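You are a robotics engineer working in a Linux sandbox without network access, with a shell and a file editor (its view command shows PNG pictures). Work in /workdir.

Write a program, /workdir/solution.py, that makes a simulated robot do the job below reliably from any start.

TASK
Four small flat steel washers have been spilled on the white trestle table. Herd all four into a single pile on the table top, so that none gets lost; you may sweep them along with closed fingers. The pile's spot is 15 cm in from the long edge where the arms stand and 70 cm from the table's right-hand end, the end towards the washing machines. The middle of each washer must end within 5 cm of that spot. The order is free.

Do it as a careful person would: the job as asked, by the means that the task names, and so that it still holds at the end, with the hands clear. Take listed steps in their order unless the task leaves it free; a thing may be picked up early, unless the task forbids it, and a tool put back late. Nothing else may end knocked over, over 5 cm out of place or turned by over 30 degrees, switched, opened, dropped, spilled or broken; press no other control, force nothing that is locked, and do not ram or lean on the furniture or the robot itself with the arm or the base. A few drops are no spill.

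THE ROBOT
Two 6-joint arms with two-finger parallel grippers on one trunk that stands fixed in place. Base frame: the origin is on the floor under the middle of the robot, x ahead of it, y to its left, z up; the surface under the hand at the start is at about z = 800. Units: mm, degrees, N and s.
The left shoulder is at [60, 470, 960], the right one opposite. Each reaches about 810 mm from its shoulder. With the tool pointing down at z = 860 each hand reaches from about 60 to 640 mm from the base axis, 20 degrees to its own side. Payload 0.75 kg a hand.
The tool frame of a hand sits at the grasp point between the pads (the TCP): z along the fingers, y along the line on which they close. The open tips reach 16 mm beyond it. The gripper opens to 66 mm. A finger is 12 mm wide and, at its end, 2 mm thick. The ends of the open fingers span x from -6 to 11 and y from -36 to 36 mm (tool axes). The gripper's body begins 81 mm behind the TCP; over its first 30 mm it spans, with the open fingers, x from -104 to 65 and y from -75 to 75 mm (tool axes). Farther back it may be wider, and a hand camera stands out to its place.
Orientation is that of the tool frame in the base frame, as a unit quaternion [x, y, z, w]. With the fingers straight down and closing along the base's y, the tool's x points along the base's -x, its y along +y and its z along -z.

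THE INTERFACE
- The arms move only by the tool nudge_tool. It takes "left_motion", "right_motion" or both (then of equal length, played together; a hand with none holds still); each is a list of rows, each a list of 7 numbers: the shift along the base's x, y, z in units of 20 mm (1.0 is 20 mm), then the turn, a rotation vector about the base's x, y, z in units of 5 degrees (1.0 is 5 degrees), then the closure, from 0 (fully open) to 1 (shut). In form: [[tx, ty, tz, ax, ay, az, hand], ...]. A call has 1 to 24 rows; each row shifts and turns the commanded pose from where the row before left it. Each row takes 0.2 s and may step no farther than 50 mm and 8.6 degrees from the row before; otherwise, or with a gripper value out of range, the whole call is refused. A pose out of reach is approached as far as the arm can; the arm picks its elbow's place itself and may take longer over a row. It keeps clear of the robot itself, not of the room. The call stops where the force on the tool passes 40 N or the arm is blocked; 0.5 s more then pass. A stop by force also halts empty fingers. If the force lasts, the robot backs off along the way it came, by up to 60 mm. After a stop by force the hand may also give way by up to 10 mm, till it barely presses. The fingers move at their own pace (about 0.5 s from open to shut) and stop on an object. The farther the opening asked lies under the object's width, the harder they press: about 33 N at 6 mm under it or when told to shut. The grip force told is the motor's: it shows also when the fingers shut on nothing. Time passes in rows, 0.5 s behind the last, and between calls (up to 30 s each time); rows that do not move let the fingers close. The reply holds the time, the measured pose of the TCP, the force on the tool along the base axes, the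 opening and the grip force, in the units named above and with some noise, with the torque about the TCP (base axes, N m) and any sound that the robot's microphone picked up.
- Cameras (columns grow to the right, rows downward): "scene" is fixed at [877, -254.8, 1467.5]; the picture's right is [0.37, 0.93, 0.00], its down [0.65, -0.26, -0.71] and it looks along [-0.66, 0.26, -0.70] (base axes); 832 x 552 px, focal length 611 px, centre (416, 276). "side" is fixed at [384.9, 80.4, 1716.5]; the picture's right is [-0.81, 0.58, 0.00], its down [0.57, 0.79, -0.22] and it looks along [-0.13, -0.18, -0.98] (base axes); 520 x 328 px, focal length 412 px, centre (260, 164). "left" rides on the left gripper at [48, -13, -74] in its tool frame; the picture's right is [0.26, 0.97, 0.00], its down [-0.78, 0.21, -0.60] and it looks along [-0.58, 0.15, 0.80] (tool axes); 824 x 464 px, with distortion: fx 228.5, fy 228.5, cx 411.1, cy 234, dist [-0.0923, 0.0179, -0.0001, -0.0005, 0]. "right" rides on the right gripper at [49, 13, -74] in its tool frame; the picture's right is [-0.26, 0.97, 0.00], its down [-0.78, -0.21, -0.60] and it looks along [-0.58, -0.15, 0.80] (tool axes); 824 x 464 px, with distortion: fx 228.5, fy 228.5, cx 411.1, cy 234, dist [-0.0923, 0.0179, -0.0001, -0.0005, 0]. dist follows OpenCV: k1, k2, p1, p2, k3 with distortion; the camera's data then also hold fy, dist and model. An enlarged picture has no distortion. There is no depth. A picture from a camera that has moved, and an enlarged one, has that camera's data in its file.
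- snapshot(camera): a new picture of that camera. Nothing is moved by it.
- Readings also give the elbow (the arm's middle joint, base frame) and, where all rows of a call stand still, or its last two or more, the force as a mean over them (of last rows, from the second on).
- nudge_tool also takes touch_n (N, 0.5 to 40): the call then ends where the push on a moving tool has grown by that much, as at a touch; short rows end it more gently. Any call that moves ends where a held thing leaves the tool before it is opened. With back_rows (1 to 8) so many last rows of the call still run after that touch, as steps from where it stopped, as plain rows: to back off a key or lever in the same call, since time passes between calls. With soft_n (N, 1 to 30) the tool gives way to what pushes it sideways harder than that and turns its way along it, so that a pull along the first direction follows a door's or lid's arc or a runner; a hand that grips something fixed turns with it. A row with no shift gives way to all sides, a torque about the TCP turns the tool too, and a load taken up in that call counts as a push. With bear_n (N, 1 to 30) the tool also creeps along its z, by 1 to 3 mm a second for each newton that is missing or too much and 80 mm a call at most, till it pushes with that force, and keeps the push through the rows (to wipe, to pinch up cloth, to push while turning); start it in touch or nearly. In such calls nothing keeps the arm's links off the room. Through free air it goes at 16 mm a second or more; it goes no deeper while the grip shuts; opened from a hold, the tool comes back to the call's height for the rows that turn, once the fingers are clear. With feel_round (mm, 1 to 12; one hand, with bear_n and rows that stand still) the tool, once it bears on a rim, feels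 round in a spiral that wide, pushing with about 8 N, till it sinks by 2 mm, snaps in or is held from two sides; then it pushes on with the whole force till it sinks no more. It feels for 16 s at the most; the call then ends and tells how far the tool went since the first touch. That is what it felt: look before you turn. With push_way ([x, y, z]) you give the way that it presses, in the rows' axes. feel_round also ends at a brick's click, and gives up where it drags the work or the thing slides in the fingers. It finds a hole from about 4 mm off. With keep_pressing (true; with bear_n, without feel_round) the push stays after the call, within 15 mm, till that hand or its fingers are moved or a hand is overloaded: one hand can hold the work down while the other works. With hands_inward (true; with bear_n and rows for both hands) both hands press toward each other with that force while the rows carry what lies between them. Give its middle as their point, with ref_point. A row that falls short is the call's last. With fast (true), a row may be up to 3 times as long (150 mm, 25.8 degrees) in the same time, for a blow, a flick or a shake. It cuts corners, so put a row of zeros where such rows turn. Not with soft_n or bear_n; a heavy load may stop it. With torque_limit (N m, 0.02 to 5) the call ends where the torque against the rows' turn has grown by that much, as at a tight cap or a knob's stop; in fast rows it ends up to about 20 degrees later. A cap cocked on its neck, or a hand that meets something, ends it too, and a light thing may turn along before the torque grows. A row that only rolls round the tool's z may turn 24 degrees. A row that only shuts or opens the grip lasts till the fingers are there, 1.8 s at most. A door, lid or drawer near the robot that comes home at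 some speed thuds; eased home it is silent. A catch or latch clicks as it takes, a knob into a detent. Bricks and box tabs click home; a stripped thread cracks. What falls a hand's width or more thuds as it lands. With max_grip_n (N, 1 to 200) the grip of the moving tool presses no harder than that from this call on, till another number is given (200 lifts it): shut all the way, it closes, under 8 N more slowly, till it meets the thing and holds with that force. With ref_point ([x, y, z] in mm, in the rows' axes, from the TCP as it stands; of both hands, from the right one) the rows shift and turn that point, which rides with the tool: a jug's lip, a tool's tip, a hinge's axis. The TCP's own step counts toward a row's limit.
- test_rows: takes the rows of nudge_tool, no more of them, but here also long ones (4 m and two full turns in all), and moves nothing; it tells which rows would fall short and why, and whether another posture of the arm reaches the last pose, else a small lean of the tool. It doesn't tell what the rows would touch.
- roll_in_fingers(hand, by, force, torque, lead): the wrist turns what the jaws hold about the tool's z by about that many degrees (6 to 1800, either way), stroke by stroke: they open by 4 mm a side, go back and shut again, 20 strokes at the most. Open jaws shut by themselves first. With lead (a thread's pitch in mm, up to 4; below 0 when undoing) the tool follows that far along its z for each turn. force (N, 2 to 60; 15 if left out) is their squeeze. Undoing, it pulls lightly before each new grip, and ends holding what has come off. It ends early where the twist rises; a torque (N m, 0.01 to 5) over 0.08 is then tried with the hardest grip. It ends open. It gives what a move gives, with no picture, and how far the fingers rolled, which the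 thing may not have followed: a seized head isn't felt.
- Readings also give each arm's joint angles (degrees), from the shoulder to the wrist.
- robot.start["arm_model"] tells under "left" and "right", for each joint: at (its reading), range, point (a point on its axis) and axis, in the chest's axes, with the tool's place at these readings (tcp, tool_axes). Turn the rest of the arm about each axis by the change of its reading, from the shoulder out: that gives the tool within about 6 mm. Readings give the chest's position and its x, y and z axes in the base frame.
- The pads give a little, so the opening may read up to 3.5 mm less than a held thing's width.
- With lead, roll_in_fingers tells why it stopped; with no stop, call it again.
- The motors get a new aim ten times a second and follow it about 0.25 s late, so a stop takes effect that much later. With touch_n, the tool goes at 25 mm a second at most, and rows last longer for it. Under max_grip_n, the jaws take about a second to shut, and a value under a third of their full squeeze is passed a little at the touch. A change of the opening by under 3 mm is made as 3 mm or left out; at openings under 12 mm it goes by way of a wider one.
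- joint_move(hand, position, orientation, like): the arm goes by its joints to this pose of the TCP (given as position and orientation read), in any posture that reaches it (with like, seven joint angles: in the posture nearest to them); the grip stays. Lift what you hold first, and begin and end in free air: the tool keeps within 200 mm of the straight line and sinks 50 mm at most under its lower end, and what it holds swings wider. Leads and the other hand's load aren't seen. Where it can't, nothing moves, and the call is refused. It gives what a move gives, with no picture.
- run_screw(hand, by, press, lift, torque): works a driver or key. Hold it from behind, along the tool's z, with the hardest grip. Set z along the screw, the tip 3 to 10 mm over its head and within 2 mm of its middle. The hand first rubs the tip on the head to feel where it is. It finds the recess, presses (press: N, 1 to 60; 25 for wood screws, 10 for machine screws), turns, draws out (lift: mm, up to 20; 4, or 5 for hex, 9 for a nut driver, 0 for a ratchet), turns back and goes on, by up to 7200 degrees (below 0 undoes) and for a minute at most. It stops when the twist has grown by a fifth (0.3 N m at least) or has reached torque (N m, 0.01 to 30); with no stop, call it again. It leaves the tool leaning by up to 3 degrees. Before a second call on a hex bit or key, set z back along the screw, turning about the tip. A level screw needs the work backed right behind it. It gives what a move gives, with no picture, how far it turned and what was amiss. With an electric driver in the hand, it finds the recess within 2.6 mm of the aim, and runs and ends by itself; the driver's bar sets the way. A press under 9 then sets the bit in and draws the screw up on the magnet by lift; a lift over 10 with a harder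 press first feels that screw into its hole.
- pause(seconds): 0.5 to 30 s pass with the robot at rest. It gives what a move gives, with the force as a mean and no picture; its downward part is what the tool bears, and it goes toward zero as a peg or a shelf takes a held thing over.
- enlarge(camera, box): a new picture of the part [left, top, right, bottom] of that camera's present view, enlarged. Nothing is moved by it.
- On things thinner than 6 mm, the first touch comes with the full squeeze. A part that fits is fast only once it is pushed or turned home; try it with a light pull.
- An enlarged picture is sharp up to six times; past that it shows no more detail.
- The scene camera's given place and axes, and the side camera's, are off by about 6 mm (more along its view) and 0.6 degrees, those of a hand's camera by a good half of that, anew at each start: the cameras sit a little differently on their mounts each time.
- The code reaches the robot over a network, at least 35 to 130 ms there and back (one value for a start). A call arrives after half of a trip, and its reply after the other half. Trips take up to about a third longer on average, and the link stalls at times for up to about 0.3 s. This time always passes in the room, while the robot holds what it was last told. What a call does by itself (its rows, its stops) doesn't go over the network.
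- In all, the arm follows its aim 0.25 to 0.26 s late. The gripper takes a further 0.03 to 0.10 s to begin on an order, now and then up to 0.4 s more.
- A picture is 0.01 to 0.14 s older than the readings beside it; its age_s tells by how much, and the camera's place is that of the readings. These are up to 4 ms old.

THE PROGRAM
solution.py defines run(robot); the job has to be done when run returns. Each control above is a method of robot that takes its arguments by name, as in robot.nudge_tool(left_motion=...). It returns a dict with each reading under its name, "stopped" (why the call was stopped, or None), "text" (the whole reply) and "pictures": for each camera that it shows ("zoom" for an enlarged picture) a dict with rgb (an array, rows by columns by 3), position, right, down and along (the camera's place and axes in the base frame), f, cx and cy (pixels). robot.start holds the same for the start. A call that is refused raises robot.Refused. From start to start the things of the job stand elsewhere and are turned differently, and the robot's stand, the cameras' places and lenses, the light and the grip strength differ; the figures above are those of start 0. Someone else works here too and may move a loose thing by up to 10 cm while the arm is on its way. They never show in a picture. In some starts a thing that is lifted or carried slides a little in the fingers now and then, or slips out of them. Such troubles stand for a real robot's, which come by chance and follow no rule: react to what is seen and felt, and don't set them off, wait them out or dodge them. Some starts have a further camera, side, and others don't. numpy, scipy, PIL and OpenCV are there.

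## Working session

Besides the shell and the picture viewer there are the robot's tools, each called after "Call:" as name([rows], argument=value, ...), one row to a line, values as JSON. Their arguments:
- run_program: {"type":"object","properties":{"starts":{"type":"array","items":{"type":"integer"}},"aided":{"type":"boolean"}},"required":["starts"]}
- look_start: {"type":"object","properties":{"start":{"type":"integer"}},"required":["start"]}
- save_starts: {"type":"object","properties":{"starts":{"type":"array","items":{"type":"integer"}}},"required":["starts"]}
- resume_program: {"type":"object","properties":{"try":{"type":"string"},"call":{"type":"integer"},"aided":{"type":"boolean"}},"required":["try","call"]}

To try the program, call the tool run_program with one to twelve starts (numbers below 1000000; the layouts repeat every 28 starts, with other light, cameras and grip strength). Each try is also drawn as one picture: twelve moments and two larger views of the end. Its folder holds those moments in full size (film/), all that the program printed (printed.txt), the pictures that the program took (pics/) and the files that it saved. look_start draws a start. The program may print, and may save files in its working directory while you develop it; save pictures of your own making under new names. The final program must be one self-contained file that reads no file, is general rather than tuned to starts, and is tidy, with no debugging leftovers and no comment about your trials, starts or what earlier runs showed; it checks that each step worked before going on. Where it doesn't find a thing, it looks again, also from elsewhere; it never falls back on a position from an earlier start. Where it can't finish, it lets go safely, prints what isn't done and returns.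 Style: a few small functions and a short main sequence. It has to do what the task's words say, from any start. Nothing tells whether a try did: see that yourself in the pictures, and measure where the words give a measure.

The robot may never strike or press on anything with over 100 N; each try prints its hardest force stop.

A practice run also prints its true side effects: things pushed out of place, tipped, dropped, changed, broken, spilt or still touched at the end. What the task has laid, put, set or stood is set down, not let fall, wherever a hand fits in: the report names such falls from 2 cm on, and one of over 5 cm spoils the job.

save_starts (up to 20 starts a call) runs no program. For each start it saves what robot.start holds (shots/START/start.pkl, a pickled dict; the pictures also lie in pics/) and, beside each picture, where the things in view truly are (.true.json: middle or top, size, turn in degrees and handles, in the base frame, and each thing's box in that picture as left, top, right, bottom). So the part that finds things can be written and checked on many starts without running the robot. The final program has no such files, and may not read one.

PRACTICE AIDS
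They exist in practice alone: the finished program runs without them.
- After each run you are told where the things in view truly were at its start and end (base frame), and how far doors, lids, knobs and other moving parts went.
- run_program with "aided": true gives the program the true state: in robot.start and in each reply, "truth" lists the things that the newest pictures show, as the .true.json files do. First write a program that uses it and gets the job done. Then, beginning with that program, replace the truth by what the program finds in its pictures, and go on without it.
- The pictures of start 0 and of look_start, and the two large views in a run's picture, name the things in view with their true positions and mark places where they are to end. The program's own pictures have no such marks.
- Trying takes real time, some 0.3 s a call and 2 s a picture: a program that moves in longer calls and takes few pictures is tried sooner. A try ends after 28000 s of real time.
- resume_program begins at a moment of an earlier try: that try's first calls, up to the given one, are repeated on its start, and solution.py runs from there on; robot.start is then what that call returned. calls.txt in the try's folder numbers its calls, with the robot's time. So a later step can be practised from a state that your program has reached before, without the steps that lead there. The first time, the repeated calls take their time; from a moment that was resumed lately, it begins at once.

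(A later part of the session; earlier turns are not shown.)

Call:
run_program(starts=[7,10,15,5,16,11], aided=true)

```text
start 7: the program ran to its end; ended at 240 s after 197 calls; force stops 0; side effects: none; picture: runs/009_start7/film.png
truly, at the start (base frame, mm): fender washer middle [260.0, 124.0, 801.0], turned -26.0 degrees; trestle table top [600.0, -25.0, 800.0], turned -90.0 degrees; fender washer middle [305.0, -249.0, 801.0], turned 165.0 degrees; fender washer middle [503.0, 102.0, 801.0], turned 155.0 degrees; fender washer middle [393.0, 248.0, 801.0], turned -97.0 degrees; magazine catch middle [574.0, -293.0, 830.0], slid to -0.0 (shut 0.0, open 4.0); radio tuning knob middle [333.0, -433.0, 856.0], turned to 0.0 degrees (shut 0.0, open 270.0); wax tin middle [600.0, 142.0, 814.0], turned -90.0 degrees; nailer magazine middle [642.0, -293.0, 842.0], slid to 0.1 (shut 0.0, open 70.0); radio volume knob middle [331.0, -479.0, 856.0], turned to 0.0 degrees (shut 0.0, open 270.0); oak sill middle [470.0, 442.0, 808.0], turned -90.0 degrees; radio middle [278.0, -530.0, 896.0], turned 88.0 degrees; door casing piece middle [715.0, 30.0, 807.0], turned -86.0 degrees
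truly, at the end (base frame, mm): fender washer middle [329.0, -63.0, 801.0], turned -25.0 degrees; trestle table top [600.0, -25.0, 800.0], turned -90.0 degrees; fender washer middle [325.0, -90.0, 801.0], turned 163.0 degrees; fender washer middle [355.0, -62.0, 801.0], turned 155.0 degrees; fender washer middle [352.0, -86.0, 801.0], turned -94.0 degrees; radio tuning knob middle [333.0, -433.0, 856.0], turned to 0.0 degrees (shut 0.0, open 270.0); radio volume knob middle [331.0, -479.0, 856.0], turned to 0.0 degrees (shut 0.0, open 270.0); radio middle [278.0, -530.0, 896.0], turned 88.0 degrees; oak sill middle [470.0, 442.0, 808.0], turned -90.0 degrees; magazine catch middle [574.0, -293.0, 830.0], slid to -0.0 (shut 0.0, open 4.0); nailer magazine middle [642.0, -293.0, 842.0], slid to 0.1 (shut 0.0, open 70.0); primed baseboard middle [630.0, 442.0, 808.0], turned -90.0 degrees
truly, parts that move: magazine catch slides from 0 (shut) to 4 (open) mm: -0 at the start, -0 to -0 on the way, -0 at the end; radio tuning knob turns from 0 (shut) to 270 (open) degrees: 0 at the start, 0 to 0 on the way, 0 at the end; nailer magazine slides from 0 (shut) to 70 (open) mm: 0.1 at the start, 0.1 to 0.1 on the way, 0.1 at the end; radio volume knob turns from 0 (shut) to 270 (open) degrees: 0 at the start, 0 to 0 on the way, 0 at the end; nailer nose slides from 0 (shut) to 6 (open) mm: -0 at the start, -0 to -0 on the way, -0 at the end; compressor fan turns from 0 (shut) to 360 (open) degrees: 0 at the start, 0 to 0 on the way, 0 at the end
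Done: all four washers lie in the pile.
RESULT [25. 47. 13. 36.] spot err [-16. -10.] laps 1 t 240.3 calls 132 pics 64

start 10: the program ran to its end; ended at 238 s after 189 calls; force stops 0; side effects: none; picture: runs/009_start10/film.png
truly, at the start (base frame, mm): fender washer middle [375.0, 130.0, 801.0], turned 115.0 degrees; trestle table top [600.0, 25.0, 800.0], turned -90.0 degrees; fender washer middle [392.0, -96.0, 801.0], turned -67.0 degrees; fender washer middle [456.0, 93.0, 801.0], turned 175.0 degrees; fender washer middle [428.0, 219.0, 801.0], turned -173.0 degrees; radio tuning knob middle [333.0, -383.0, 856.0], turned to 0.0 degrees (shut 0.0, open 270.0); magazine catch middle [574.0, -243.0, 830.0], slid to -0.0 (shut 0.0, open 4.0); oak sill middle [514.0, 450.0, 808.0], turned -90.0 degrees; radio volume knob middle [331.0, -429.0, 856.0], turned to 0.0 degrees (shut 0.0, open 270.0); wax tin middle [644.0, 150.0, 814.0], turned -90.0 degrees; nailer magazine middle [642.0, -243.0, 842.0], slid to 0.1 (shut 0.0, open 70.0); radio middle [278.0, -480.0, 896.0], turned 88.0 degrees; primed baseboard middle [674.0, 450.0, 808.0], turned -90.0 degrees
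truly, at the end (base frame, mm): fender washer middle [367.0, 2.0, 801.0], turned 117.0 degrees; trestle table top [600.0, 25.0, 800.0], turned -90.0 degrees; fender washer middle [367.0, -25.0, 801.0], turned -64.0 degrees; fender washer middle [343.0, 9.0, 801.0], turned -174.0 degrees; fender washer middle [342.0, -15.0, 801.0], turned -173.0 degrees; radio middle [278.0, -480.0, 896.0], turned 88.0 degrees; radio tuning knob middle [333.0, -383.0, 856.0], turned to 0.0 degrees (shut 0.0, open 270.0); radio volume knob middle [331.0, -429.0, 856.0], turned to 0.0 degrees (shut 0.0, open 270.0); oak sill middle [514.0, 450.0, 808.0], turned -90.0 degrees; magazine catch middle [574.0, -243.0, 830.0], slid to -0.0 (shut 0.0, open 4.0); nailer magazine middle [642.0, -243.0, 842.0], slid to 0.1 (shut 0.0, open 70.0)
truly, parts that move: radio tuning knob turns from 0 (shut) to 270 (open) degrees: 0 at the start, 0 to 0 on the way, 0 at the end; magazine catch slides from 0 (shut) to 4 (open) mm: -0 at the start, -0 to -0 on the way, -0 at the end; radio volume knob turns from 0 (shut) to 270 (open) degrees: 0 at the start, 0 to 0 on the way, 0 at the end; nailer magazine slides from 0 (shut) to 70 (open) mm: 0.1 at the start, 0.1 to 0.1 on the way, 0.1 at the end; nailer trigger slides from 0 (shut) to 6 (open) mm: -0 at the start, -0 to -0 on the way, -0 at the end; nailer nose slides from 0 (shut) to 6 (open) mm: -0 at the start, -0 to -0 on the way, -0 at the end; compressor fan turns from 0 (shut) to 360 (open) degrees: 0 at the start, 0 to 0 on the way, 0 at the end
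Done: all four washers lie in the pile.
RESULT [17. 30. 11. 17.] spot err [-2.  1.] laps 1 t 238.0 calls 126 pics 62

start 15: the program ran to its end; ended at 249 s after 204 calls; force stops 0; side effects: none; picture: runs/009_start15/film.png
truly, at the start (base frame, mm): fender washer middle [269.0, 28.0, 801.0], turned 42.0 degrees; trestle table top [600.0, -25.0, 800.0], turned -90.0 degrees; fender washer middle [305.0, -362.0, 801.0], turned -137.0 degrees; fender washer middle [465.0, 6.0, 801.0], turned -105.0 degrees; fender washer middle [335.0, 138.0, 801.0], turned 145.0 degrees; radio tuning knob middle [333.0, -433.0, 856.0], turned to 0.0 degrees (shut 0.0, open 270.0); magazine catch middle [574.0, -293.0, 830.0], slid to -0.0 (shut 0.0, open 4.0); radio volume knob middle [331.0, -479.0, 856.0], turned to 0.0 degrees (shut 0.0, open 270.0); nailer magazine middle [642.0, -293.0, 842.0], slid to 0.1 (shut 0.0, open 70.0); radio middle [278.0, -530.0, 896.0], turned 88.0 degrees; wax tin middle [600.0, 55.0, 814.0], turned -90.0 degrees; brad nailer middle [680.0, -365.0, 830.0], turned -90.0 degrees; nailer trigger middle [700.0, -378.0, 830.0], slid to -0.0 (shut 0.0, open 6.0); oak sill middle [470.0, 355.0, 808.0], turned -90.0 degrees; nailer nose middle [750.0, -269.0, 830.0], slid to -0.0 (shut 0.0, open 6.0); door casing piece middle [715.0, -57.0, 807.0], turned -86.0 degrees
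truly, at the end (base frame, mm): fender washer middle [340.0, -51.0, 801.0], turned 38.0 degrees; trestle table top [600.0, -25.0, 800.0], turned -90.0 degrees; fender washer middle [361.0, -75.0, 801.0], turned -140.0 degrees; fender washer middle [330.0, -72.0, 801.0], turned -100.0 degrees; fender washer middle [361.0, -47.0, 801.0], turned 128.0 degrees; radio tuning knob middle [333.0, -433.0, 856.0], turned to 0.0 degrees (shut 0.0, open 270.0); radio volume knob middle [331.0, -479.0, 856.0], turned to 0.0 degrees (shut 0.0, open 270.0); radio middle [278.0, -530.0, 896.0], turned 88.0 degrees; oak sill middle [470.0, 355.0, 808.0], turned -90.0 degrees; primed baseboard middle [630.0, 355.0, 808.0], turned -90.0 degrees; nailer magazine middle [642.0, -293.0, 842.0], slid to 0.1 (shut 0.0, open 70.0)
truly, parts that move: radio tuning knob turns from 0 (shut) to 270 (open) degrees: 0 at the start, 0 to 0 on the way, 0 at the end; magazine catch slides from 0 (shut) to 4 (open) mm: -0 at the start, -0 to -0 on the way, -0 at the end; radio volume knob turns from 0 (shut) to 270 (open) degrees: 0 at the start, 0 to 0 on the way, 0 at the end; nailer magazine slides from 0 (shut) to 70 (open) mm: 0.1 at the start, 0.1 to 0.1 on the way, 0.1 at the end; nailer trigger slides from 0 (shut) to 6 (open) mm: -0 at the start, -0 to -0 on the way, -0 at the end; nailer nose slides from 0 (shut) to 6 (open) mm: -0 at the start, -0 to -0 on the way, -0 at the end
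herd: no washer is seen near [462.  11.]
Done: all four washers lie in the pile.
RESULT [10. 27. 30. 11.] spot err [-7. -6.] laps 2 t 249.3 calls 134 pics 69

start 5: the program ran to its end; ended at 187 s after 157 calls; force stops 0; side effects: none; picture: runs/009_start5/film.png
truly, at the start (base frame, mm): fender washer middle [223.0, 130.0, 801.0], turned 90.0 degrees; trestle table top [600.0, 25.0, 800.0], turned -90.0 degrees; fender washer middle [289.0, -134.0, 801.0], turned -9.0 degrees; fender washer middle [463.0, 30.0, 801.0], turned 132.0 degrees; fender washer middle [359.0, 181.0, 801.0], turned -100.0 degrees; wax tin middle [549.0, 150.0, 814.0], turned -90.0 degrees; radio tuning knob middle [333.0, -383.0, 856.0], turned to 0.0 degrees (shut 0.0, open 270.0); oak sill middle [419.0, 450.0, 808.0], turned -90.0 degrees; magazine catch middle [574.0, -243.0, 830.0], slid to -0.0 (shut 0.0, open 4.0); radio volume knob middle [331.0, -429.0, 856.0], turned to 0.0 degrees (shut 0.0, open 270.0); radio middle [278.0, -480.0, 896.0], turned 88.0 degrees
truly, at the end (base frame, mm): fender washer middle [362.0, -21.0, 801.0], turned 90.0 degrees; trestle table top [600.0, 25.0, 800.0], turned -90.0 degrees; fender washer middle [334.0, -27.0, 801.0], turned -13.0 degrees; fender washer middle [359.0, 4.0, 801.0], turned 132.0 degrees; fender washer middle [336.0, 0.0, 801.0], turned -101.0 degrees; radio middle [278.0, -480.0, 896.0], turned 88.0 degrees; radio tuning knob middle [333.0, -383.0, 856.0], turned to 0.0 degrees (shut 0.0, open 270.0); radio volume knob middle [331.0, -429.0, 856.0], turned to 0.0 degrees (shut 0.0, open 270.0); oak sill middle [419.0, 450.0, 808.0], turned -90.0 degrees; primed baseboard middle [579.0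, 450.0, 808.0], turned -90.0 degrees; magazine catch middle [574.0, -243.0, 830.0], slid to -0.0 (shut 0.0, open 4.0); wax tin middle [549.0, 150.0, 814.0], turned -90.0 degrees; nailer magazine middle [642.0, -243.0, 842.0], slid to 0.1 (shut 0.0, open 70.0)
truly, parts that move: radio tuning knob turns from 0 (shut) to 270 (open) degrees: 0 at the start, 0 to 0 on the way, 0 at the end; magazine catch slides from 0 (shut) to 4 (open) mm: -0 at the start, -0 to -0 on the way, -0 at the end; radio volume knob turns from 0 (shut) to 270 (open) degrees: 0 at the start, 0 to 0 on the way, 0 at the end; nailer magazine slides from 0 (shut) to 70 (open) mm: 0.1 at the start, 0.1 to 0.1 on the way, 0.1 at the end; nailer trigger slides from 0 (shut) to 6 (open) mm: -0 at the start, -0 to -0 on the way, -0 at the end; nailer nose slides from 0 (shut) to 6 (open) mm: -0 at the start, -0 to -0 on the way, -0 at the end; compressor fan turns from 0 (shut) to 360 (open) degrees: 0 at the start, 0 to 0 on the way, 0 at the end
Done: all four washers lie in the pile.
RESULT [24. 31. 10. 14.] spot err [ 3. -4.] laps 1 t 187.1 calls 103 pics 53

start 16: the program ran to its end; ended at 245 s after 193 calls; force stops 0; side effects: none; picture: runs/009_start16/film.png
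truly, at the start (base frame, mm): fender washer middle [324.0, 139.0, 801.0], turned -157.0 degrees; trestle table top [650.0, 25.0, 800.0], turned -90.0 degrees; fender washer middle [335.0, -136.0, 801.0], turned -98.0 degrees; fender washer middle [528.0, 23.0, 801.0], turned -49.0 degrees; fender washer middle [467.0, 202.0, 801.0], turned 51.0 degrees; radio tuning knob middle [383.0, -383.0, 856.0], turned to 0.0 degrees (shut 0.0, open 270.0); wax tin middle [599.0, 150.0, 814.0], turned -90.0 degrees; magazine catch middle [624.0, -243.0, 830.0], slid to -0.0 (shut 0.0, open 4.0); radio middle [328.0, -480.0, 896.0], turned 88.0 degrees; oak sill middle [469.0, 450.0, 808.0], turned -90.0 degrees; nailer magazine middle [692.0, -243.0, 842.0], slid to 0.1 (shut 0.0, open 70.0)
truly, at the end (base frame, mm): fender washer middle [394.0, -6.0, 801.0], turned -157.0 degrees; trestle table top [650.0, 25.0, 800.0], turned -90.0 degrees; fender washer middle [383.0, -30.0, 801.0], turned -98.0 degrees; fender washer middle [417.0, 4.0, 801.0], turned -56.0 degrees; fender washer middle [411.0, -22.0, 801.0], turned 48.0 degrees; radio middle [328.0, -480.0, 896.0], turned 88.0 degrees; radio tuning knob middle [383.0, -383.0, 856.0], turned to 0.0 degrees (shut 0.0, open 270.0); oak sill middle [469.0, 450.0, 808.0], turned -90.0 degrees; primed baseboard middle [629.0, 450.0, 808.0], turned -90.0 degrees; magazine catch middle [624.0, -243.0, 830.0], slid to -0.0 (shut 0.0, open 4.0)
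truly, parts that move: radio tuning knob turns from 0 (shut) to 270 (open) degrees: 0 at the start, 0 to 0 on the way, 0 at the end; magazine catch slides from 0 (shut) to 4 (open) mm: -0 at the start, -0 to -0 on the way, -0 at the end; nailer magazine slides from 0 (shut) to 70 (open) mm: 0.1 at the start, 0.1 to 0.1 on the way, 0.1 at the end; nailer trigger slides from 0 (shut) to 6 (open) mm: -0 at the start, -0 to -0 on the way, -0 at the end; nailer nose slides from 0 (shut) to 6 (open) mm: -0 at the start, -0 to -0 on the way, -0 at the end; radio volume knob turns from 0 (shut) to 270 (open) degrees: 0 at the start, 0 to 0 on the way, 0 at the end; compressor fan turns from 0 (shut) to 360 (open) degrees: 0 at the start, 0 to 0 on the way, 0 at the end
herd: the washer got out from under the fingertip
Done: all four washers lie in the pile.
RESULT [ 8. 34. 17. 25.] spot err [ 5. -5.] laps 1 t 245.2 calls 130 pics 62

start 11: the program ran to its end; ended at 227 s after 186 calls; force stops 0; side effects: none; picture: runs/009_start11/film.png
truly, at the start (base frame, mm): fender washer middle [276.0, 43.0, 801.0], turned -133.0 degrees; trestle table top [600.0, -25.0, 800.0], turned -90.0 degrees; fender washer middle [270.0, -349.0, 801.0], turned 111.0 degrees; fender washer middle [503.0, 23.0, 801.0], turned 93.0 degrees; fender washer middle [377.0, 162.0, 801.0], turned -81.0 degrees; radio tuning knob middle [333.0, -433.0, 856.0], turned to 0.0 degrees (shut 0.0, open 270.0); magazine catch middle [574.0, -293.0, 830.0], slid to -0.0 (shut 0.0, open 4.0); radio volume knob middle [331.0, -479.0, 856.0], turned to 0.0 degrees (shut 0.0, open 270.0); nailer magazine middle [642.0, -293.0, 842.0], slid to 0.1 (shut 0.0, open 70.0); radio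 middle [278.0, -530.0, 896.0], turned 88.0 degrees; wax tin middle [600.0, 55.0, 814.0], turned -90.0 degrees; oak sill middle [470.0, 355.0, 808.0], turned -90.0 degrees; brad nailer middle [680.0, -365.0, 830.0], turned -90.0 degrees; nailer trigger middle [700.0, -378.0, 830.0], slid to -0.0 (shut 0.0, open 6.0); nailer nose middle [750.0, -269.0, 830.0], slid to -0.0 (shut 0.0, open 6.0); primed baseboard middle [630.0, 355.0, 808.0], turned -90.0 degrees
truly, at the end (base frame, mm): fender washer middle [335.0, -43.0, 801.0], turned -135.0 degrees; trestle table top [600.0, -25.0, 800.0], turned -90.0 degrees; fender washer middle [328.0, -69.0, 801.0], turned 113.0 degrees; fender washer middle [358.0, -37.0, 801.0], turned 89.0 degrees; fender washer middle [355.0, -68.0, 801.0], turned -81.0 degrees; radio tuning knob middle [333.0, -433.0, 856.0], turned to 0.0 degrees (shut 0.0, open 270.0); radio volume knob middle [331.0, -479.0, 856.0], turned to 0.0 degrees (shut 0.0, open 270.0); radio middle [278.0, -530.0, 896.0], turned 88.0 degrees; oak sill middle [470.0, 355.0, 808.0], turned -90.0 degrees; magazine catch middle [574.0, -293.0, 830.0], slid to -0.0 (shut 0.0, open 4.0); nailer magazine middle [642.0, -293.0, 842.0], slid to 0.1 (shut 0.0, open 70.0); primed baseboard middle [630.0, 355.0, 808.0], turned -90.0 degrees
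truly, parts that move: radio tuning knob turns from 0 (shut) to 270 (open) degrees: 0 at the start, 0 to 0 on the way, 0 at the end; magazine catch slides from 0 (shut) to 4 (open) mm: -0 at the start, -0 to -0 on the way, -0 at the end; radio volume knob turns from 0 (shut) to 270 (open) degrees: 0 at the start, 0 to 0 on the way, 0 at the end; nailer magazine slides from 0 (shut) to 70 (open) mm: 0.1 at the start, 0.1 to 0.1 on the way, 0.1 at the end; nailer trigger slides from 0 (shut) to 6 (open) mm: -0 at the start, -0 to -0 on the way, -0 at the end; nailer nose slides from 0 (shut) to 6 (open) mm: -0 at the start, -0 to -0 on the way, -0 at the end
Done: all four washers lie in the pile.
RESULT [17. 29. 15. 19.] spot err [-11.  -4.] laps 1 t 226.6 calls 124 pics 61
```

```bash
cd /workdir; cat dev/sol.py
```

```text
"""Herd four flat washers into one pile on the white trestle table.

The shut fingers press on a washer and slide it along the top, under the eye of the hand's
camera. The right hand measures the table and makes the pile, so that its errors cancel; the
left hand brings in what lies beyond its reach. Lengths are in mm, in the base frame.
"""
import cv2
import numpy as np
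from numpy.linalg import norm
from scipy import ndimage
from scipy.spatial.transform import Rotation

WASHERS = 4
SPOT_FROM_CORNER = np.array([150, 700])  # from the near edge and from the right-hand end
PILE_RADIUS = 38                         # what counts as piled; the task allows 50
RING_RADIUS = 65                         # a washer passes the pile at this distance
SLOTS = np.array([(1, 1), (1, -1), (-1, -1), (-1, 1)]) / np.sqrt(2)
ROUNDS = 6

TOP = 800                                # the table top
FACE = TOP + 2                           # the upper face of a washer
HOVER = TOP + 80                         # the fingertip's height for a close look
HIGH = TOP + 235                         # its height for travel, over all things on the table
RIM_RADII, HOLE_RADIUS = (9, 20), 3.6
FAR, CLOSE, PINNED = 0.5, 0.42, 0.55     # least score of a washer: from afar, close by, pinned

DOWN = Rotation.from_quat([0, 1, 0, 0])
APEX = np.array([7, 0, 17])              # the fingertip's corner that the camera sees, tool frame
BODY, WRIST = 98, 217                    # how far these lie behind the fingertip
PRESS = {"bear_n": 5, "push_way": [0, 0, -1]}
# For the left hand, mirrored for the right one. A hand parks at its last lookout.
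SHOULDER = np.array([60, 470])
LOOKOUTS = np.array([(240, 110), (430, 190), (300, 380)])


class Trouble(Exception):
    """A step did not work."""


def unit(vector):
    return vector / max(norm(vector), 1e-9)


# ---------------------------------------------------------------- seeing

def camera_axes(picture):
    return np.array([picture["right"], picture["down"], picture["along"]])


def top_view(picture, low, high, step, z):
    """The level plane at z as seen from above (rows along x), and which cells are in view."""
    x, y = np.meshgrid(*(np.arange(a, b, step) for a, b in zip(low, high)), indexing="ij")
    rays = (np.dstack([x, y, np.full(x.shape, z)]) - picture["position"]) @ camera_axes(picture).T
    flat = rays[..., :2] / np.maximum(rays[..., 2:], 1)
    k1, k2 = picture.get("dist", (0, 0))[:2]
    square = (flat ** 2).sum(2, keepdims=True)
    pixels = picture["f"] * flat * (1 + k1 * square + k2 * square ** 2)
    pixels = (pixels + (picture["cx"], picture["cy"])).astype("f4")
    size = np.array(picture["rgb"].shape[1::-1])
    seen = (rays[..., 2] > 1) & ((pixels > 1) & (pixels < size - 2)).all(2)
    if "fingers" in picture:
        seen &= cv2.remap(picture["fingers"], pixels, None, cv2.INTER_NEAREST) == 0
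    view = cv2.remap(picture["rgb"].astype("f4"), pixels, None, cv2.INTER_CUBIC,
                     borderMode=cv2.BORDER_REPLICATE)
    return view.clip(0), seen


def edge_field(view, seen):
    """For each cell, the doubled angle of its edge as a complex number, of size 1 when clear."""
    along_x, along_y = np.gradient(cv2.GaussianBlur(view, (0, 0), 0.8), axis=(0, 1))
    slope = along_x + 1j * along_y
    energy = ndimage.gaussian_filter((abs(slope) ** 2).sum(2), 0.7)
    noise = np.median(np.append(energy[seen], 0)).clip(0.3)
    return seen * ndimage.gaussian_filter((slope ** 2).sum(2), 0.7) / (energy + 2 * noise)


def ring_mean(field, radius, order=2):
    """About each cell, the share of a circle that runs along edges (order 0: lies in a mask)."""
    span = np.arange(-int(radius) - 2, int(radius) + 3)
    offset = span[:, None] + 1j * span
    ring = np.exp(-2 * (abs(offset) - radius) ** 2)
    kernel = ring / ring.sum() * np.exp(1j * order * np.angle(offset))
    return sum(cv2.filter2D(part(field).astype("f4"), -1, part(kernel).astype("f4"),
                            borderType=cv2.BORDER_CONSTANT) for part in (np.real, np.imag))


def find_washers(picture, low, high, least):
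    """Rows of x, y, radius and score (least to 1) for whatever has a washer's rim and hole."""
    step = np.clip(0.8 * (picture["position"][2] - TOP) / picture["f"], 0.5, 1.5)
    view, seen = top_view(picture, low, high, step, FACE)
    edges = edge_field(view, seen)
    radii = np.arange(*RIM_RADII, 0.7 * step)
    rims = np.array([ring_mean(edges, radius / step) for radius in radii])
    hole = ndimage.maximum_filter(ring_mean(edges, HOLE_RADIUS / step), 3)
    score = (2 * rims.max(0) + hole) / 3
    peaks = (score > least) & (score == ndimage.maximum_filter(score, 2 * int(12 / step) + 1))
    return np.c_[low + step * np.argwhere(peaks), radii[rims.argmax(0)][peaks], score[peaks]]


def find_pinned(picture, tip, radius):
    """The middle of the half hidden washer of this radius at the fingertip, or None."""
    step, low = 0.5, tip[:2] - 45
    view, seen = top_view(picture, low, low + 90, step, tip[2])
    edges = edge_field(view, seen)
    rim = np.max([ring_mean(edges, scale * radius / step)
                  for scale in np.linspace(0.88, 1.12, 9)], axis=0)
    score = rim / np.maximum(ring_mean(seen, radius / step, order=0), 0.45)
    cells = low + step * np.dstack(np.indices(score.shape))
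    score[norm(cells - tip[:2], axis=2) > radius + 3] = 0
    return cells.reshape(-1, 2)[score.argmax()] if score.max() > PINNED else None


def on_white(picture, found, low, high):
    """Those of the found washers that have the bare white table round them."""
    step = 2
    view, seen = top_view(picture, low, high, step, TOP)
    if not len(found):
        return found
    white = seen & (view.min(2) > 0.6 * np.percentile(view[seen].min(1), 75))
    cells = np.dstack(np.indices(seen.shape)) * step + low
    rings = [abs(norm(cells - (x, y), axis=2) - radius - 5) < step for x, y, radius, _ in found]
    return found[[white[ring].mean() > 0.5 for ring in rings]]


def find_border(picture, tip, axis):
    """Where the white top begins along x (axis 0) or y (axis 1), level with the tip, or None."""
    height = picture["position"][2] - TOP
    low = picture["position"][:2] - height * np.array([0.2, 0.5])
    step = height / 150
    view, seen = top_view(picture, low, low + height * np.array([0.8, 1]), step, TOP)
    shade = np.log(ndimage.median_filter(view.min(2), 5) + 10)
    if axis:
        shade, seen = shade.T, seen.T
    seen = (seen[4:] & seen[:-4]).astype(float)
    rise = seen * np.clip((shade[4:] - shade[:-4]) / 0.12, -1, 1)
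    rows, columns = np.indices(rise.shape)
    aside = columns + (low - tip[:2])[1 - axis] / step
    votes = []
    for slant in np.linspace(-0.2, 0.2, 41):
        rising, visible = (ndimage.map_coordinates(image, [rows + slant * aside, columns], order=1)
                           for image in (rise, seen))
        votes.append(rising.mean(1) / np.maximum(visible.mean(1), 0.4))
    votes = ndimage.uniform_filter1d(np.array(votes), 3).max(0)
    lines = np.flatnonzero((votes > 0.8) & (votes == ndimage.maximum_filter1d(votes, 9)))
    return low[axis] + step * (lines[-1] + 2) if len(lines) else None


def find_tall(pictures, low, high):
    """Places where no picture sees the table through the air 80 mm above it."""
    step, clear = 4, False
    for picture in pictures:
        view, seen = top_view(picture, low, high, step, TOP + 80)
        if seen.any():
            tint = view / np.maximum(np.percentile(view[seen], 75, axis=0), 1)
            clear = clear | (seen & (tint.min(2) > 0.55) & (np.ptp(tint, axis=2) < 0.12))
    tall = ndimage.binary_opening(ndimage.median_filter(~clear, 5), np.ones((7, 7)))
    return low + 2 * step * np.argwhere(tall[::2, ::2])


def find_fingers(pictures, expected):
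    """The mask of what stays dark in all pictures of a hand's camera, and its apex pixel."""
    shades = [cv2.GaussianBlur(picture["rgb"].max(2), (0, 0), 1) for picture in pictures]
    dark = np.all([shade < 0.5 * np.percentile(shade, 85) for shade in shades], axis=0)
    labels, _ = ndimage.label(ndimage.binary_opening(dark, np.ones((3, 3))))
    mask = np.maximum.accumulate(labels == np.bincount(labels[labels > 0], minlength=1).argmax())
    rows, columns = mask.nonzero()
    apex = np.array([columns[rows < rows[0] + 2].mean(), rows[0]])
    if norm(apex - expected) > 45:
        raise Trouble("a hand's camera does not show the fingertips")
    return cv2.dilate(mask.astype("u1"), np.ones((7, 7))), apex


# ---------------------------------------------------------------- moving

def choose_lean(point, shoulder, tall):
    """The hand's axis, up from a fingertip at point: in reach and clear of the tall places.

    It leans a little towards its camera, so that the corner which that sees touches first.
    """
    lean = np.mgrid[-0.68:0.69:0.04, -0.68:0.69:0.04].reshape(2, -1).T
    up = np.sqrt(1 - (lean ** 2).sum(1))
    axes = np.c_[lean, up]
    lowest = BODY * up - np.max(lean @ np.array([(-65, 0), (104, 0), (0, 75), (0, -75)]).T, axis=1)
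    stretch = norm(point + WRIST * axes - (*shoulder, 960), axis=1)
    near = tall[(norm(tall - point[:2], axis=1) < 250) & (point[2] < HIGH), None]
    body = point[:2] + BODY * lean + (20, 0)
    gap = (abs(near - body) - (85, 75) * np.sqrt(1 - lean ** 2)).max(2).min(0, initial=np.inf)
    cost = ((10 * norm(lean - (-0.2, 0), axis=1)) ** 2 + (np.maximum(stretch - 540, 0) / 15) ** 2
            + (np.maximum(35 - gap, 0) / 3) ** 2)
    return axes[np.where(lowest > 28, cost, np.inf).argmin()]


def tip_offset(rotation):
    """From the TCP to the point of the fingertip's 12 mm wide end that touches first."""
    forward_lean = -rotation.apply([0, 0, 1])[0]
    return rotation.apply(APEX - (np.interp(forward_lean, (-0.1, 0.1), (0, 12)), 0, 0))


class Arm:
    """An arm with shut fingers, moved by its fingertip, and the camera on its hand."""

    def __init__(self, robot, side):
        self.robot, self.side, self.reading = robot, side, robot.start
        mirror = (1, 1) if side == "left" else (1, -1)
        self.shoulder, self.lookouts = SHOULDER * mirror, LOOKOUTS * mirror
        self.tall = np.empty((0, 2))
        self.fingers = self.camera_shift = None
        picture = robot.start["pictures"][side]
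        self.apex_in_camera = camera_axes(picture) @ (
            self.position + self.rotation.apply(APEX) - picture["position"])

    @property
    def position(self):
        return np.array(self.reading[f"{self.side}_position"])

    @property
    def rotation(self):
        return Rotation.from_quat(self.reading[f"{self.side}_orientation"])

    @property
    def tip(self):
        return self.position + tip_offset(self.rotation)

    def play(self, row=(0,) * 6, count=0, still=1, **options):
        rows = [[*map(float, row), 1.0]] * count + [[0.0] * 6 + [1.0]] * still
        self.reading = self.robot.nudge_tool(**{f"{self.side}_motion": rows}, **options)
        if self.reading["stopped"]:
            raise Trouble(f"the {self.side} arm was stopped: {self.reading['stopped']}")

    def move(self, xy, z, step=35, **options):
        """Take the fingertip straight to a point, in rows of at most step."""
        point = np.array([*xy[:2], z], float)
        axis = choose_lean(point, self.shoulder, self.tall)
        goal = Rotation.from_rotvec(unit(np.cross((0, 0, 1), axis)) * np.arccos(axis[2])) * DOWN
        shift = point - tip_offset(goal) - self.position
        turn = (goal * self.rotation.inv()).as_rotvec(degrees=True)
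        count = int(max(norm(shift) / step, norm(turn) / 5)) + 1
        self.play(np.r_[shift / 20, turn / 5] / count, count, **options)

    def settle(self, xy, z):
        """Move to a point and make up for what the joints' friction leaves undone."""
        for _ in range(4):
            self.move(xy, z)
            if norm(self.tip - (*xy[:2], z)) < 12:
                return
        raise Trouble(f"the {self.side} hand does not get to its place")

    def rise(self, z):
        if self.tip[2] < z - 15:
            self.settle(self.tip[:2], z)

    def press(self):
        """Sink till the fingertip bears on something."""
        for _ in range(4):
            before = self.tip[2]
            self.play(still=6, **PRESS)
            if before - self.tip[2] < 2 and self.tip[2] < FACE + 12:
                return
        raise Trouble(f"the {self.side} fingertip does not get down to the table")

    def travel(self, xy):
        self.rise(HOVER)
        self.rise(HIGH)
        self.move(xy, HIGH)

    def park(self):
        if norm(self.tip - (*self.lookouts[-1], HIGH)) > 40:
            self.travel(self.lookouts[-1])

    def anchor(self, picture):
        """The picture with its camera shifted so that the fingertip is seen where it is read."""
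        position = picture["position"] + self.camera_shift @ camera_axes(picture)
        return dict(picture, position=position, fingers=self.fingers)

    def look(self):
        return self.anchor(snapshot(self.robot, self.side))

    def survey(self, shift):
        """Pictures from the lookouts, which also tell where the camera sees the fingertip."""
        self.play(still=3)
        if self.reading[f"{self.side}_gripper_width"] > 4:
            raise Trouble(f"the {self.side} fingers do not shut")
        pictures = []
        for xy in self.lookouts:
            self.travel(xy + shift)
            pictures.append(snapshot(self.robot, self.side))
        self.park()
        apex, focal = self.apex_in_camera, pictures[0]["f"]
        centre = np.array([pictures[0]["cx"], pictures[0]["cy"]])
        if self.fingers is None:
            self.fingers, pixel = find_fingers(pictures, centre + focal * apex[:2] / apex[2])
            ray = unit(np.r_[pixel - centre, focal])
            self.camera_shift = apex - ray * (ray @ apex)
        return [self.anchor(picture) for picture in pictures]


def snapshot(robot, camera):
    return robot.snapshot(camera=camera)["pictures"][camera]


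# ---------------------------------------------------------------- the job

def measure_border(arm, axis, lookouts):
    """Find a border of the table from above, then measure it from close by."""
    for xy in np.array(lookouts, float):
        arm.travel(xy)
        rough = find_border(arm.look(), arm.tip, axis)
        if rough is None:
            continue
        xy[axis] = rough + (28, 0)[axis]
        arm.travel(xy)
        arm.move(xy, TOP + 55)
        fine = find_border(arm.look(), arm.tip, axis)
        if fine is not None and abs(fine - rough) < 40:
            return fine
    raise Trouble(f"the table's {('near edge', 'right-hand end')[axis]} was not found")


def measure_spot(arm):
    edge = measure_border(arm, 0, [(240, -100), (330, -160), (200, -40)])
    end = measure_border(arm, 1, [(edge + 240, y) for y in (-740, -620, -860)])
    arm.park()
    return np.array([edge, end]) + SPOT_FROM_CORNER


def strike_off(found, place):
    """One picture's washers without the one that it shows for this place."""
    distance = norm(found[:, :2] - place[:2], axis=1)
    return found[distance > distance.min(initial=60)]


def list_strays(sightings, pile, count):
    """Up to count places off the pile where the pictures best agree on a washer."""
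    for washer in pile:
        sightings = [strike_off(found, washer) for found in sightings]
    places = []
    while len(places) < count and any(map(len, sightings)):
        found = np.vstack(sightings)
        weights = (norm(found[:, None, :2] - found[:, :2], axis=2) < 22) * (found[:, 3] - FAR)
        weights = weights[weights.sum(1).argmax()]
        if weights.sum() < 0.12:
            break
        places.append(np.average(found[:, :2], axis=0, weights=weights))
        sightings = [strike_off(found, places[-1]) for found in sightings]
    return places


def washers_near(arm, xy, reach):
    """The washers that the hand's camera shows within reach of xy, nearest first."""
    found = find_washers(arm.look(), xy - reach - 25, xy + reach + 25, CLOSE)
    distance = norm(found[:, :2] - xy, axis=1)
    return [found[i] for i in distance.argsort() if distance[i] < reach]


def sight(arm, place, spot, reach):
    """The middle and the radius of the washer nearest to place that is not well in the pile."""
    for washer in washers_near(arm, place, reach):
        if norm(washer[:2] - spot) > PILE_RADIUS - 8:
            return washer[:2], washer[2]
    raise Trouble(f"no washer is seen near {place.round()}")


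def pin(arm, place, spot):
    """Press the fingertip on the washer near place; returns its middle and its radius."""
    arm.travel(place)
    arm.move(place, HOVER)
    middle, radius = sight(arm, place, spot, 80)
    lead = np.zeros(2)
    for _ in range(4):
        arm.move(middle + lead, TOP + 35)
        middle, radius = sight(arm, middle, spot, 40)
        if norm(middle + lead - arm.tip[:2]) > 12:
            continue
        arm.move(middle + lead, TOP + 8, step=6)
        arm.press()
        pinned = find_pinned(arm.look(), arm.tip, radius)
        if pinned is not None:
            if norm(pinned - arm.tip[:2]) < radius - 4.5:
                return pinned, radius
            lead += 0.7 * (pinned - arm.tip[:2])
        arm.rise(HOVER)
    raise Trouble("the fingertip did not come down on the washer")


def slide(arm, middle, radius, waypoints):
    """Slide the pinned washer through the waypoints in short legs; returns where it ends."""
    for waypoint in waypoints:
        legs = int(norm(waypoint - middle) / 80) + 1
        for aim in np.linspace(middle, waypoint, legs + 1)[1:]:
            arm.move(arm.tip[:2] + aim - middle, arm.tip[2], step=10, **PRESS)
            middle = find_pinned(arm.look(), arm.tip, radius)
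            if middle is None or norm(middle - arm.tip[:2]) > radius:
                raise Trouble("the washer got out from under the fingertip")
    arm.rise(HOVER)
    return middle


def way_to_slot(middle, radius, spot, pile):
    """Waypoints round the pile and into the handiest free one of four slots about the spot."""
    bearing = unit(middle - spot)
    slot = max(SLOTS, key=lambda slot: slot @ bearing + min(
        [25] + [norm(spot + 20 * slot - washer[:2]) for washer in pile]))
    sweep = np.angle(complex(*slot) / complex(*bearing))
    angles = np.angle(complex(*bearing)) + np.linspace(0, sweep, int(abs(sweep) / 0.9) + 2)
    ring = spot + RING_RADIUS * np.c_[np.cos(angles), np.sin(angles)]
    return [*ring, spot + (radius + 24) * slot, spot + (radius + 5) * slot]


def herd(left, right, place, spot, pile):
    """Bring the washer near place into the pile."""
    if norm(place - right.shoulder) > max(640, norm(place - left.shoulder)):
        right.park()
        middle, radius = pin(left, place, spot)
        bearing = unit(middle - spot)
        to_midline = -spot[1] / max(bearing[1], 0.3)
        place = slide(left, middle, radius, [spot + bearing * max(to_midline, RING_RADIUS)])
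    left.park()
    middle, radius = pin(right, place, spot)
    slide(right, middle, radius, way_to_slot(middle, radius, spot, pile))


def count_pile(left, right, spot):
    """The washers in the pile, by a close look with the right hand."""
    left.park()
    if norm(right.tip[:2] - spot) > RING_RADIUS:
        right.travel(spot)
    right.rise(HOVER)
    right.settle(spot + (8, 0), TOP + 60)
    return washers_near(right, spot, PILE_RADIUS)


def attempt(robot, step, *arguments):
    """Do a step that may fail, and tell if it does."""
    try:
        return step(*arguments)
    except (Trouble, robot.Refused) as trouble:
        print(f"{step.__name__}: {trouble}")
        return None


def survey(robot, left, right, shift):
    """Pictures of the table from both hands' lookouts and from the fixed cameras."""
    right.park()
    pictures = left.survey(shift) + right.survey(shift)
    fixed = [camera for camera in robot.start["pictures"] if camera not in ("left", "right")]
    return pictures + [snapshot(robot, camera) for camera in fixed]


def run(robot):
    left, right = Arm(robot, "left"), Arm(robot, "right")
    spot, pile = None, []
    for lap in range(ROUNDS):
        shift = 15 * lap * np.array([np.cos(2 * lap), np.sin(2 * lap)])
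        pictures = attempt(robot, survey, robot, left, right, shift)
        if pictures and spot is None:
            spot = attempt(robot, measure_spot, right)
        if not pictures or spot is None:
            continue
        low, high = spot - (160, 450), spot + (350, 450)
        left.tall = right.tall = find_tall(pictures, low, high)
        sightings = [on_white(picture, find_washers(picture, low, high, FAR), low, high)
                     for picture in pictures]
        strays = list_strays(sightings, pile, WASHERS - len(pile) + lap)
        for place in sorted(strays, key=lambda place: norm(place - spot)):
            if norm(right.tall - place, axis=1).min(initial=np.inf) < 8:
                continue
            attempt(robot, herd, left, right, place, spot, pile)
            pile = attempt(robot, count_pile, left, right, spot) or []
            if len(pile) >= WASHERS:
                break
        if len(pile) >= WASHERS:
            break
    for arm in (left, right):
        attempt(robot, arm.park)
    if len(pile) >= WASHERS:
        print("Done: all four washers lie in the pile.")
    else:
        print(f"Not done: only {len(pile)} of the {WASHERS} washers were seen in the pile.")
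```

```bash
cd /workdir; cat dev/harness.py; ls runs; cat dev/show.py dev/common.py
```

```text
# ---- development log
import pickle, sys
np.set_printoptions(precision=2, suppress=True, linewidth=200)
_OUT = open('out.txt', 'w'); _LOG = []; _S = {}
def _log(*a): _OUT.write(' '.join(map(str, a)) + '\n'); _OUT.flush()
def _truth(r):
    W = [(*t['centre'], t['size'][0]) for t in r.get('truth', []) if 'washer' in t['name']]
    return np.array(W).reshape(-1, 4)
def _stack():
    f = sys._getframe(2); n = []
    while f and f.f_code.co_name != 'run':
        if f.f_code.co_name not in ('attempt', 'g', 'look', 'snapshot', 'washers_near', 'sight', 'settle', 'play', 'move'): n.append(f.f_code.co_name)
        f = f.f_back
    return '/'.join(n[::-1])
class _Spy:
    def __init__(s, r): s.r, s.start, s.Refused = r, r.start, r.Refused
    def snapshot(s, camera):
        r = s.r.snapshot(camera=camera); p = dict(r['pictures'][camera]); p['png'] = cv2.imencode('.png', p.pop('rgb'))[1]
        _S['W'] = _truth(r); _LOG.append(dict(label=_stack(), cam=camera, pic=p, W=_S['W'], table=_S.get('table')))
        return r
    def nudge_tool(s, **k):
        r = s.r.nudge_tool(**k); _S['t'] = r['time_s']; _S['n'] = _S.get('n', 0) + 1
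        return r
_move = Arm.move
def g(self, xy, z, *a, **k):
    try: _move(self, xy, z, *a, **k)
    finally: _log('   ', _stack(), self.side, np.array([*xy[:2], z]).round(), 'err', (self.tip - (*xy[:2], z)).round(1), 'lean', -self.rotation.apply([0, 0, 1])[:2], 'F', np.round(self.reading[self.side + '_ft_force']))
Arm.move = g
_look = Arm.look
def g(arm):
    p = _look(arm); _LOG[-1].update(tip=arm.tip, found=[], shift=arm.camera_shift, fingers=cv2.imencode('.png', arm.fingers)[1], touching=False); return p
Arm.look = g
def _tell(f, xy, reach):
    W = _S['W']; e = _LOG[-1]; e['found'] = f
    _log(len(_LOG) - 1, e['label'], e['cam'], 'tip', e['tip'].round(1), 'found', [w.round(2).tolist() for w in f], 'true', W[norm(W[:, :2] - xy, axis=1) < reach + 25][:, [0, 1, 3]].tolist())
_near = washers_near
def g(arm, xy, reach):
    f = _near(arm, xy, reach); _tell(f, xy, reach); return f
washers_near = g
_pinned = find_pinned
def g(p, tip, radius):
    f = _pinned(p, tip, radius); _LOG[-1].update(touching=True, radius=radius); _tell([] if f is None else [np.r_[f, radius, 0]], tip[:2], 0); return f
find_pinned = g
_tall = find_tall
def g(*a):
    f = _tall(*a); _LOG[-1]['tall'] = f; return f
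find_tall = g
_strays = list_strays
def g(*a):
    f = _strays(*a); _S['laps'] = _S.get('laps', 0) + 1; _log('STRAYS', np.round(f).tolist(), 'true', _S['W'][:, :2].tolist()); return f
list_strays = g
_spot = measure_spot
def measure_spot(a):
    f = _S['spot'] = _spot(a); _log('SPOT', f, _S.get('table')); return f
_run = run
def run(robot):
    T = [t for t in robot.start.get('truth', []) if 'top' in t]
    if T: _S['table'] = T[0]['top']
    try: _run(_Spy(robot))
    finally: pickle.dump(_LOG, open('log.pkl', 'wb'))
    if T:
        spot = np.array([T[0]['top'][0] - 250, T[0]['top'][1] - 25.]); W = _truth(robot.snapshot(camera='scene'))
        line = f"RESULT {norm(W[:, :2] - spot, axis=1).round()} spot err {(_S.get('spot', 0) - spot).round()} laps {_S.get('laps')} t {_S['t']} calls {_S['n']} pics {len(_LOG)}"
        print(line); _log(line)
002_start0
003_start0
006_start0
006_start15
007_start10
007_start11
007_start16
007_start3
007_start5
007_start58
007_start6
007_start63
007_start7
007_start8
008_start0
008_start7
009_start10
009_start11
009_start15
009_start16
009_start5
009_start7
import sys; sys.path.insert(0,'/workdir/dev')
from common import *
import sol
def restore(e):
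    p=dict(e['pic']); p['position']=p['position']+e['shift']@sol.camera_axes(p); p['fingers']=cv2.imdecode(e['fingers'],0)
    if e['touching']: p['position'][2]+=802-e['tip'][2]
    return p
def tile(e,R=None):
    p=restore(e); t=e['tip']; R=R or (35 if e['touching'] else 60); lo,hi=t[:2]-R,t[:2]+R; k=R/100
    v,seen=sol.top_view(p,lo,hi,k,802); v[~seen]*=0.5; v=v.clip(0,255).astype('u1')[:200,:200].copy()
    for d in e['found']:
        c=tuple(int(x) for x in ((d[:2]-lo)/k)[::-1]); cv2.putText(v,f'{d[3]:.2f}',(c[0]+15,c[1]+25),0,0.4,(0,220,0)); cv2.circle(v,c,2,(0,220,0))
        for a in range(0,360,30): cv2.ellipse(v,c,(int(d[2]/k),)*2,0,a,a+3,(0,220,0))
    for w in e['W']: cv2.circle(v,tuple(int(x) for x in ((w[:2]-lo)/k)[::-1]),1,(255,0,0))
    return v
if __name__=='__main__':
    ims=[];labs=[]
    for a in sys.argv[1:]:
        d,ns=a.split(':'); L=loadlog('/workdir/runs/'+d)
        for n in map(int,ns.split(',')): ims.append(tile(L[n])); labs.append(f"{d[9:]} {n} {L[n]['cam'][0]} {L[n]['label'].split('/')[-1]}")
    montage(ims,8,labels=labs)
import pickle,json,glob,numpy as np,os
def load(i):
    s=pickle.load(open(f'/workdir/shots/{i}/start.pkl','rb'))
    T={}
    for f in glob.glob(f'/workdir/shots/{i}/pics/*.true.json'):
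        for t in json.load(open(f))['things']:
            t={k:v for k,v in t.items() if k!='box'}
            T[json.dumps(t)]=t
    return s,list(T.values())
import cv2
from scipy.spatial.transform import Rotation as Rot
def project(p,P):
    P=np.atleast_2d(np.asarray(P,float)); d=P-p['position']
    z=d@p['along']; x=d@p['right']/z; y=d@p['down']/z
    if 'dist' in p:
        k1,k2,p1,p2,k3=p['dist']; r2=x*x+y*y; g=1+k1*r2+k2*r2**2+k3*r2**3
        x,y=x*g+2*p1*x*y+p2*(r2+2*x*x), y*g+p1*(r2+2*y*y)+2*p2*x*y
    return np.c_[p['cx']+p['f']*x,p['cy']+p.get('fy',p['f'])*y]
def loadlog(d):
    L=pickle.load(open(f'{d}/log.pkl','rb'))
    for e in L: e['pic']['rgb']=cv2.imdecode(e['pic']['png'],1)
    return L
def montage(ims,cols,path='/workdir/dev/m.png',scale=1,labels=None):
    ims=[cv2.resize(i,None,fx=scale,fy=scale,interpolation=cv2.INTER_AREA if scale<1 else cv2.INTER_LINEAR) for i in ims]
    ims=[np.dstack([i]*3) if i.ndim==2 else i for i in ims]
    h=max(i.shape[0] for i in ims); w=max(i.shape[1] for i in ims)
    M=np.zeros((h*((len(ims)+cols-1)//cols),w*cols,3),np.uint8)
    for k,i in enumerate(ims):
        y,x=(k//cols)*h,(k%cols)*w; M[y:y+i.shape[0],x:x+i.shape[1]]=np.clip(i,0,255)
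        if labels: cv2.putText(M,str(labels[k]),(x+2,y+12),0,0.42,(255,0,0),1)
    cv2.imwrite(path,M[...,::-1])
def camrot(p): 
    u,_,vt=np.linalg.svd(np.c_[p['right'],p['down'],p['along']]); return u@vt
def add_tool(L,st):
    s=load(st)[0]
    for e in L:
        c=e['cam']
        if c in('left','right'):
            p0=s['pictures'][c]; C0=camrot(p0); C=camrot(e['pic'])
            e['R']=Rot.from_matrix(C@C0.T)*Rot.from_quat(s[c+'_orientation'])
            e['tcp']=e['pic']['position']+C@C0.T@(s[c+'_position']-p0['position'])
    return L
def logs(pat):
    for d in sorted(glob.glob('/workdir/runs/'+pat)):
        st=int(d.split('start')[-1]); yield st,add_tool(loadlog(d),st)
```

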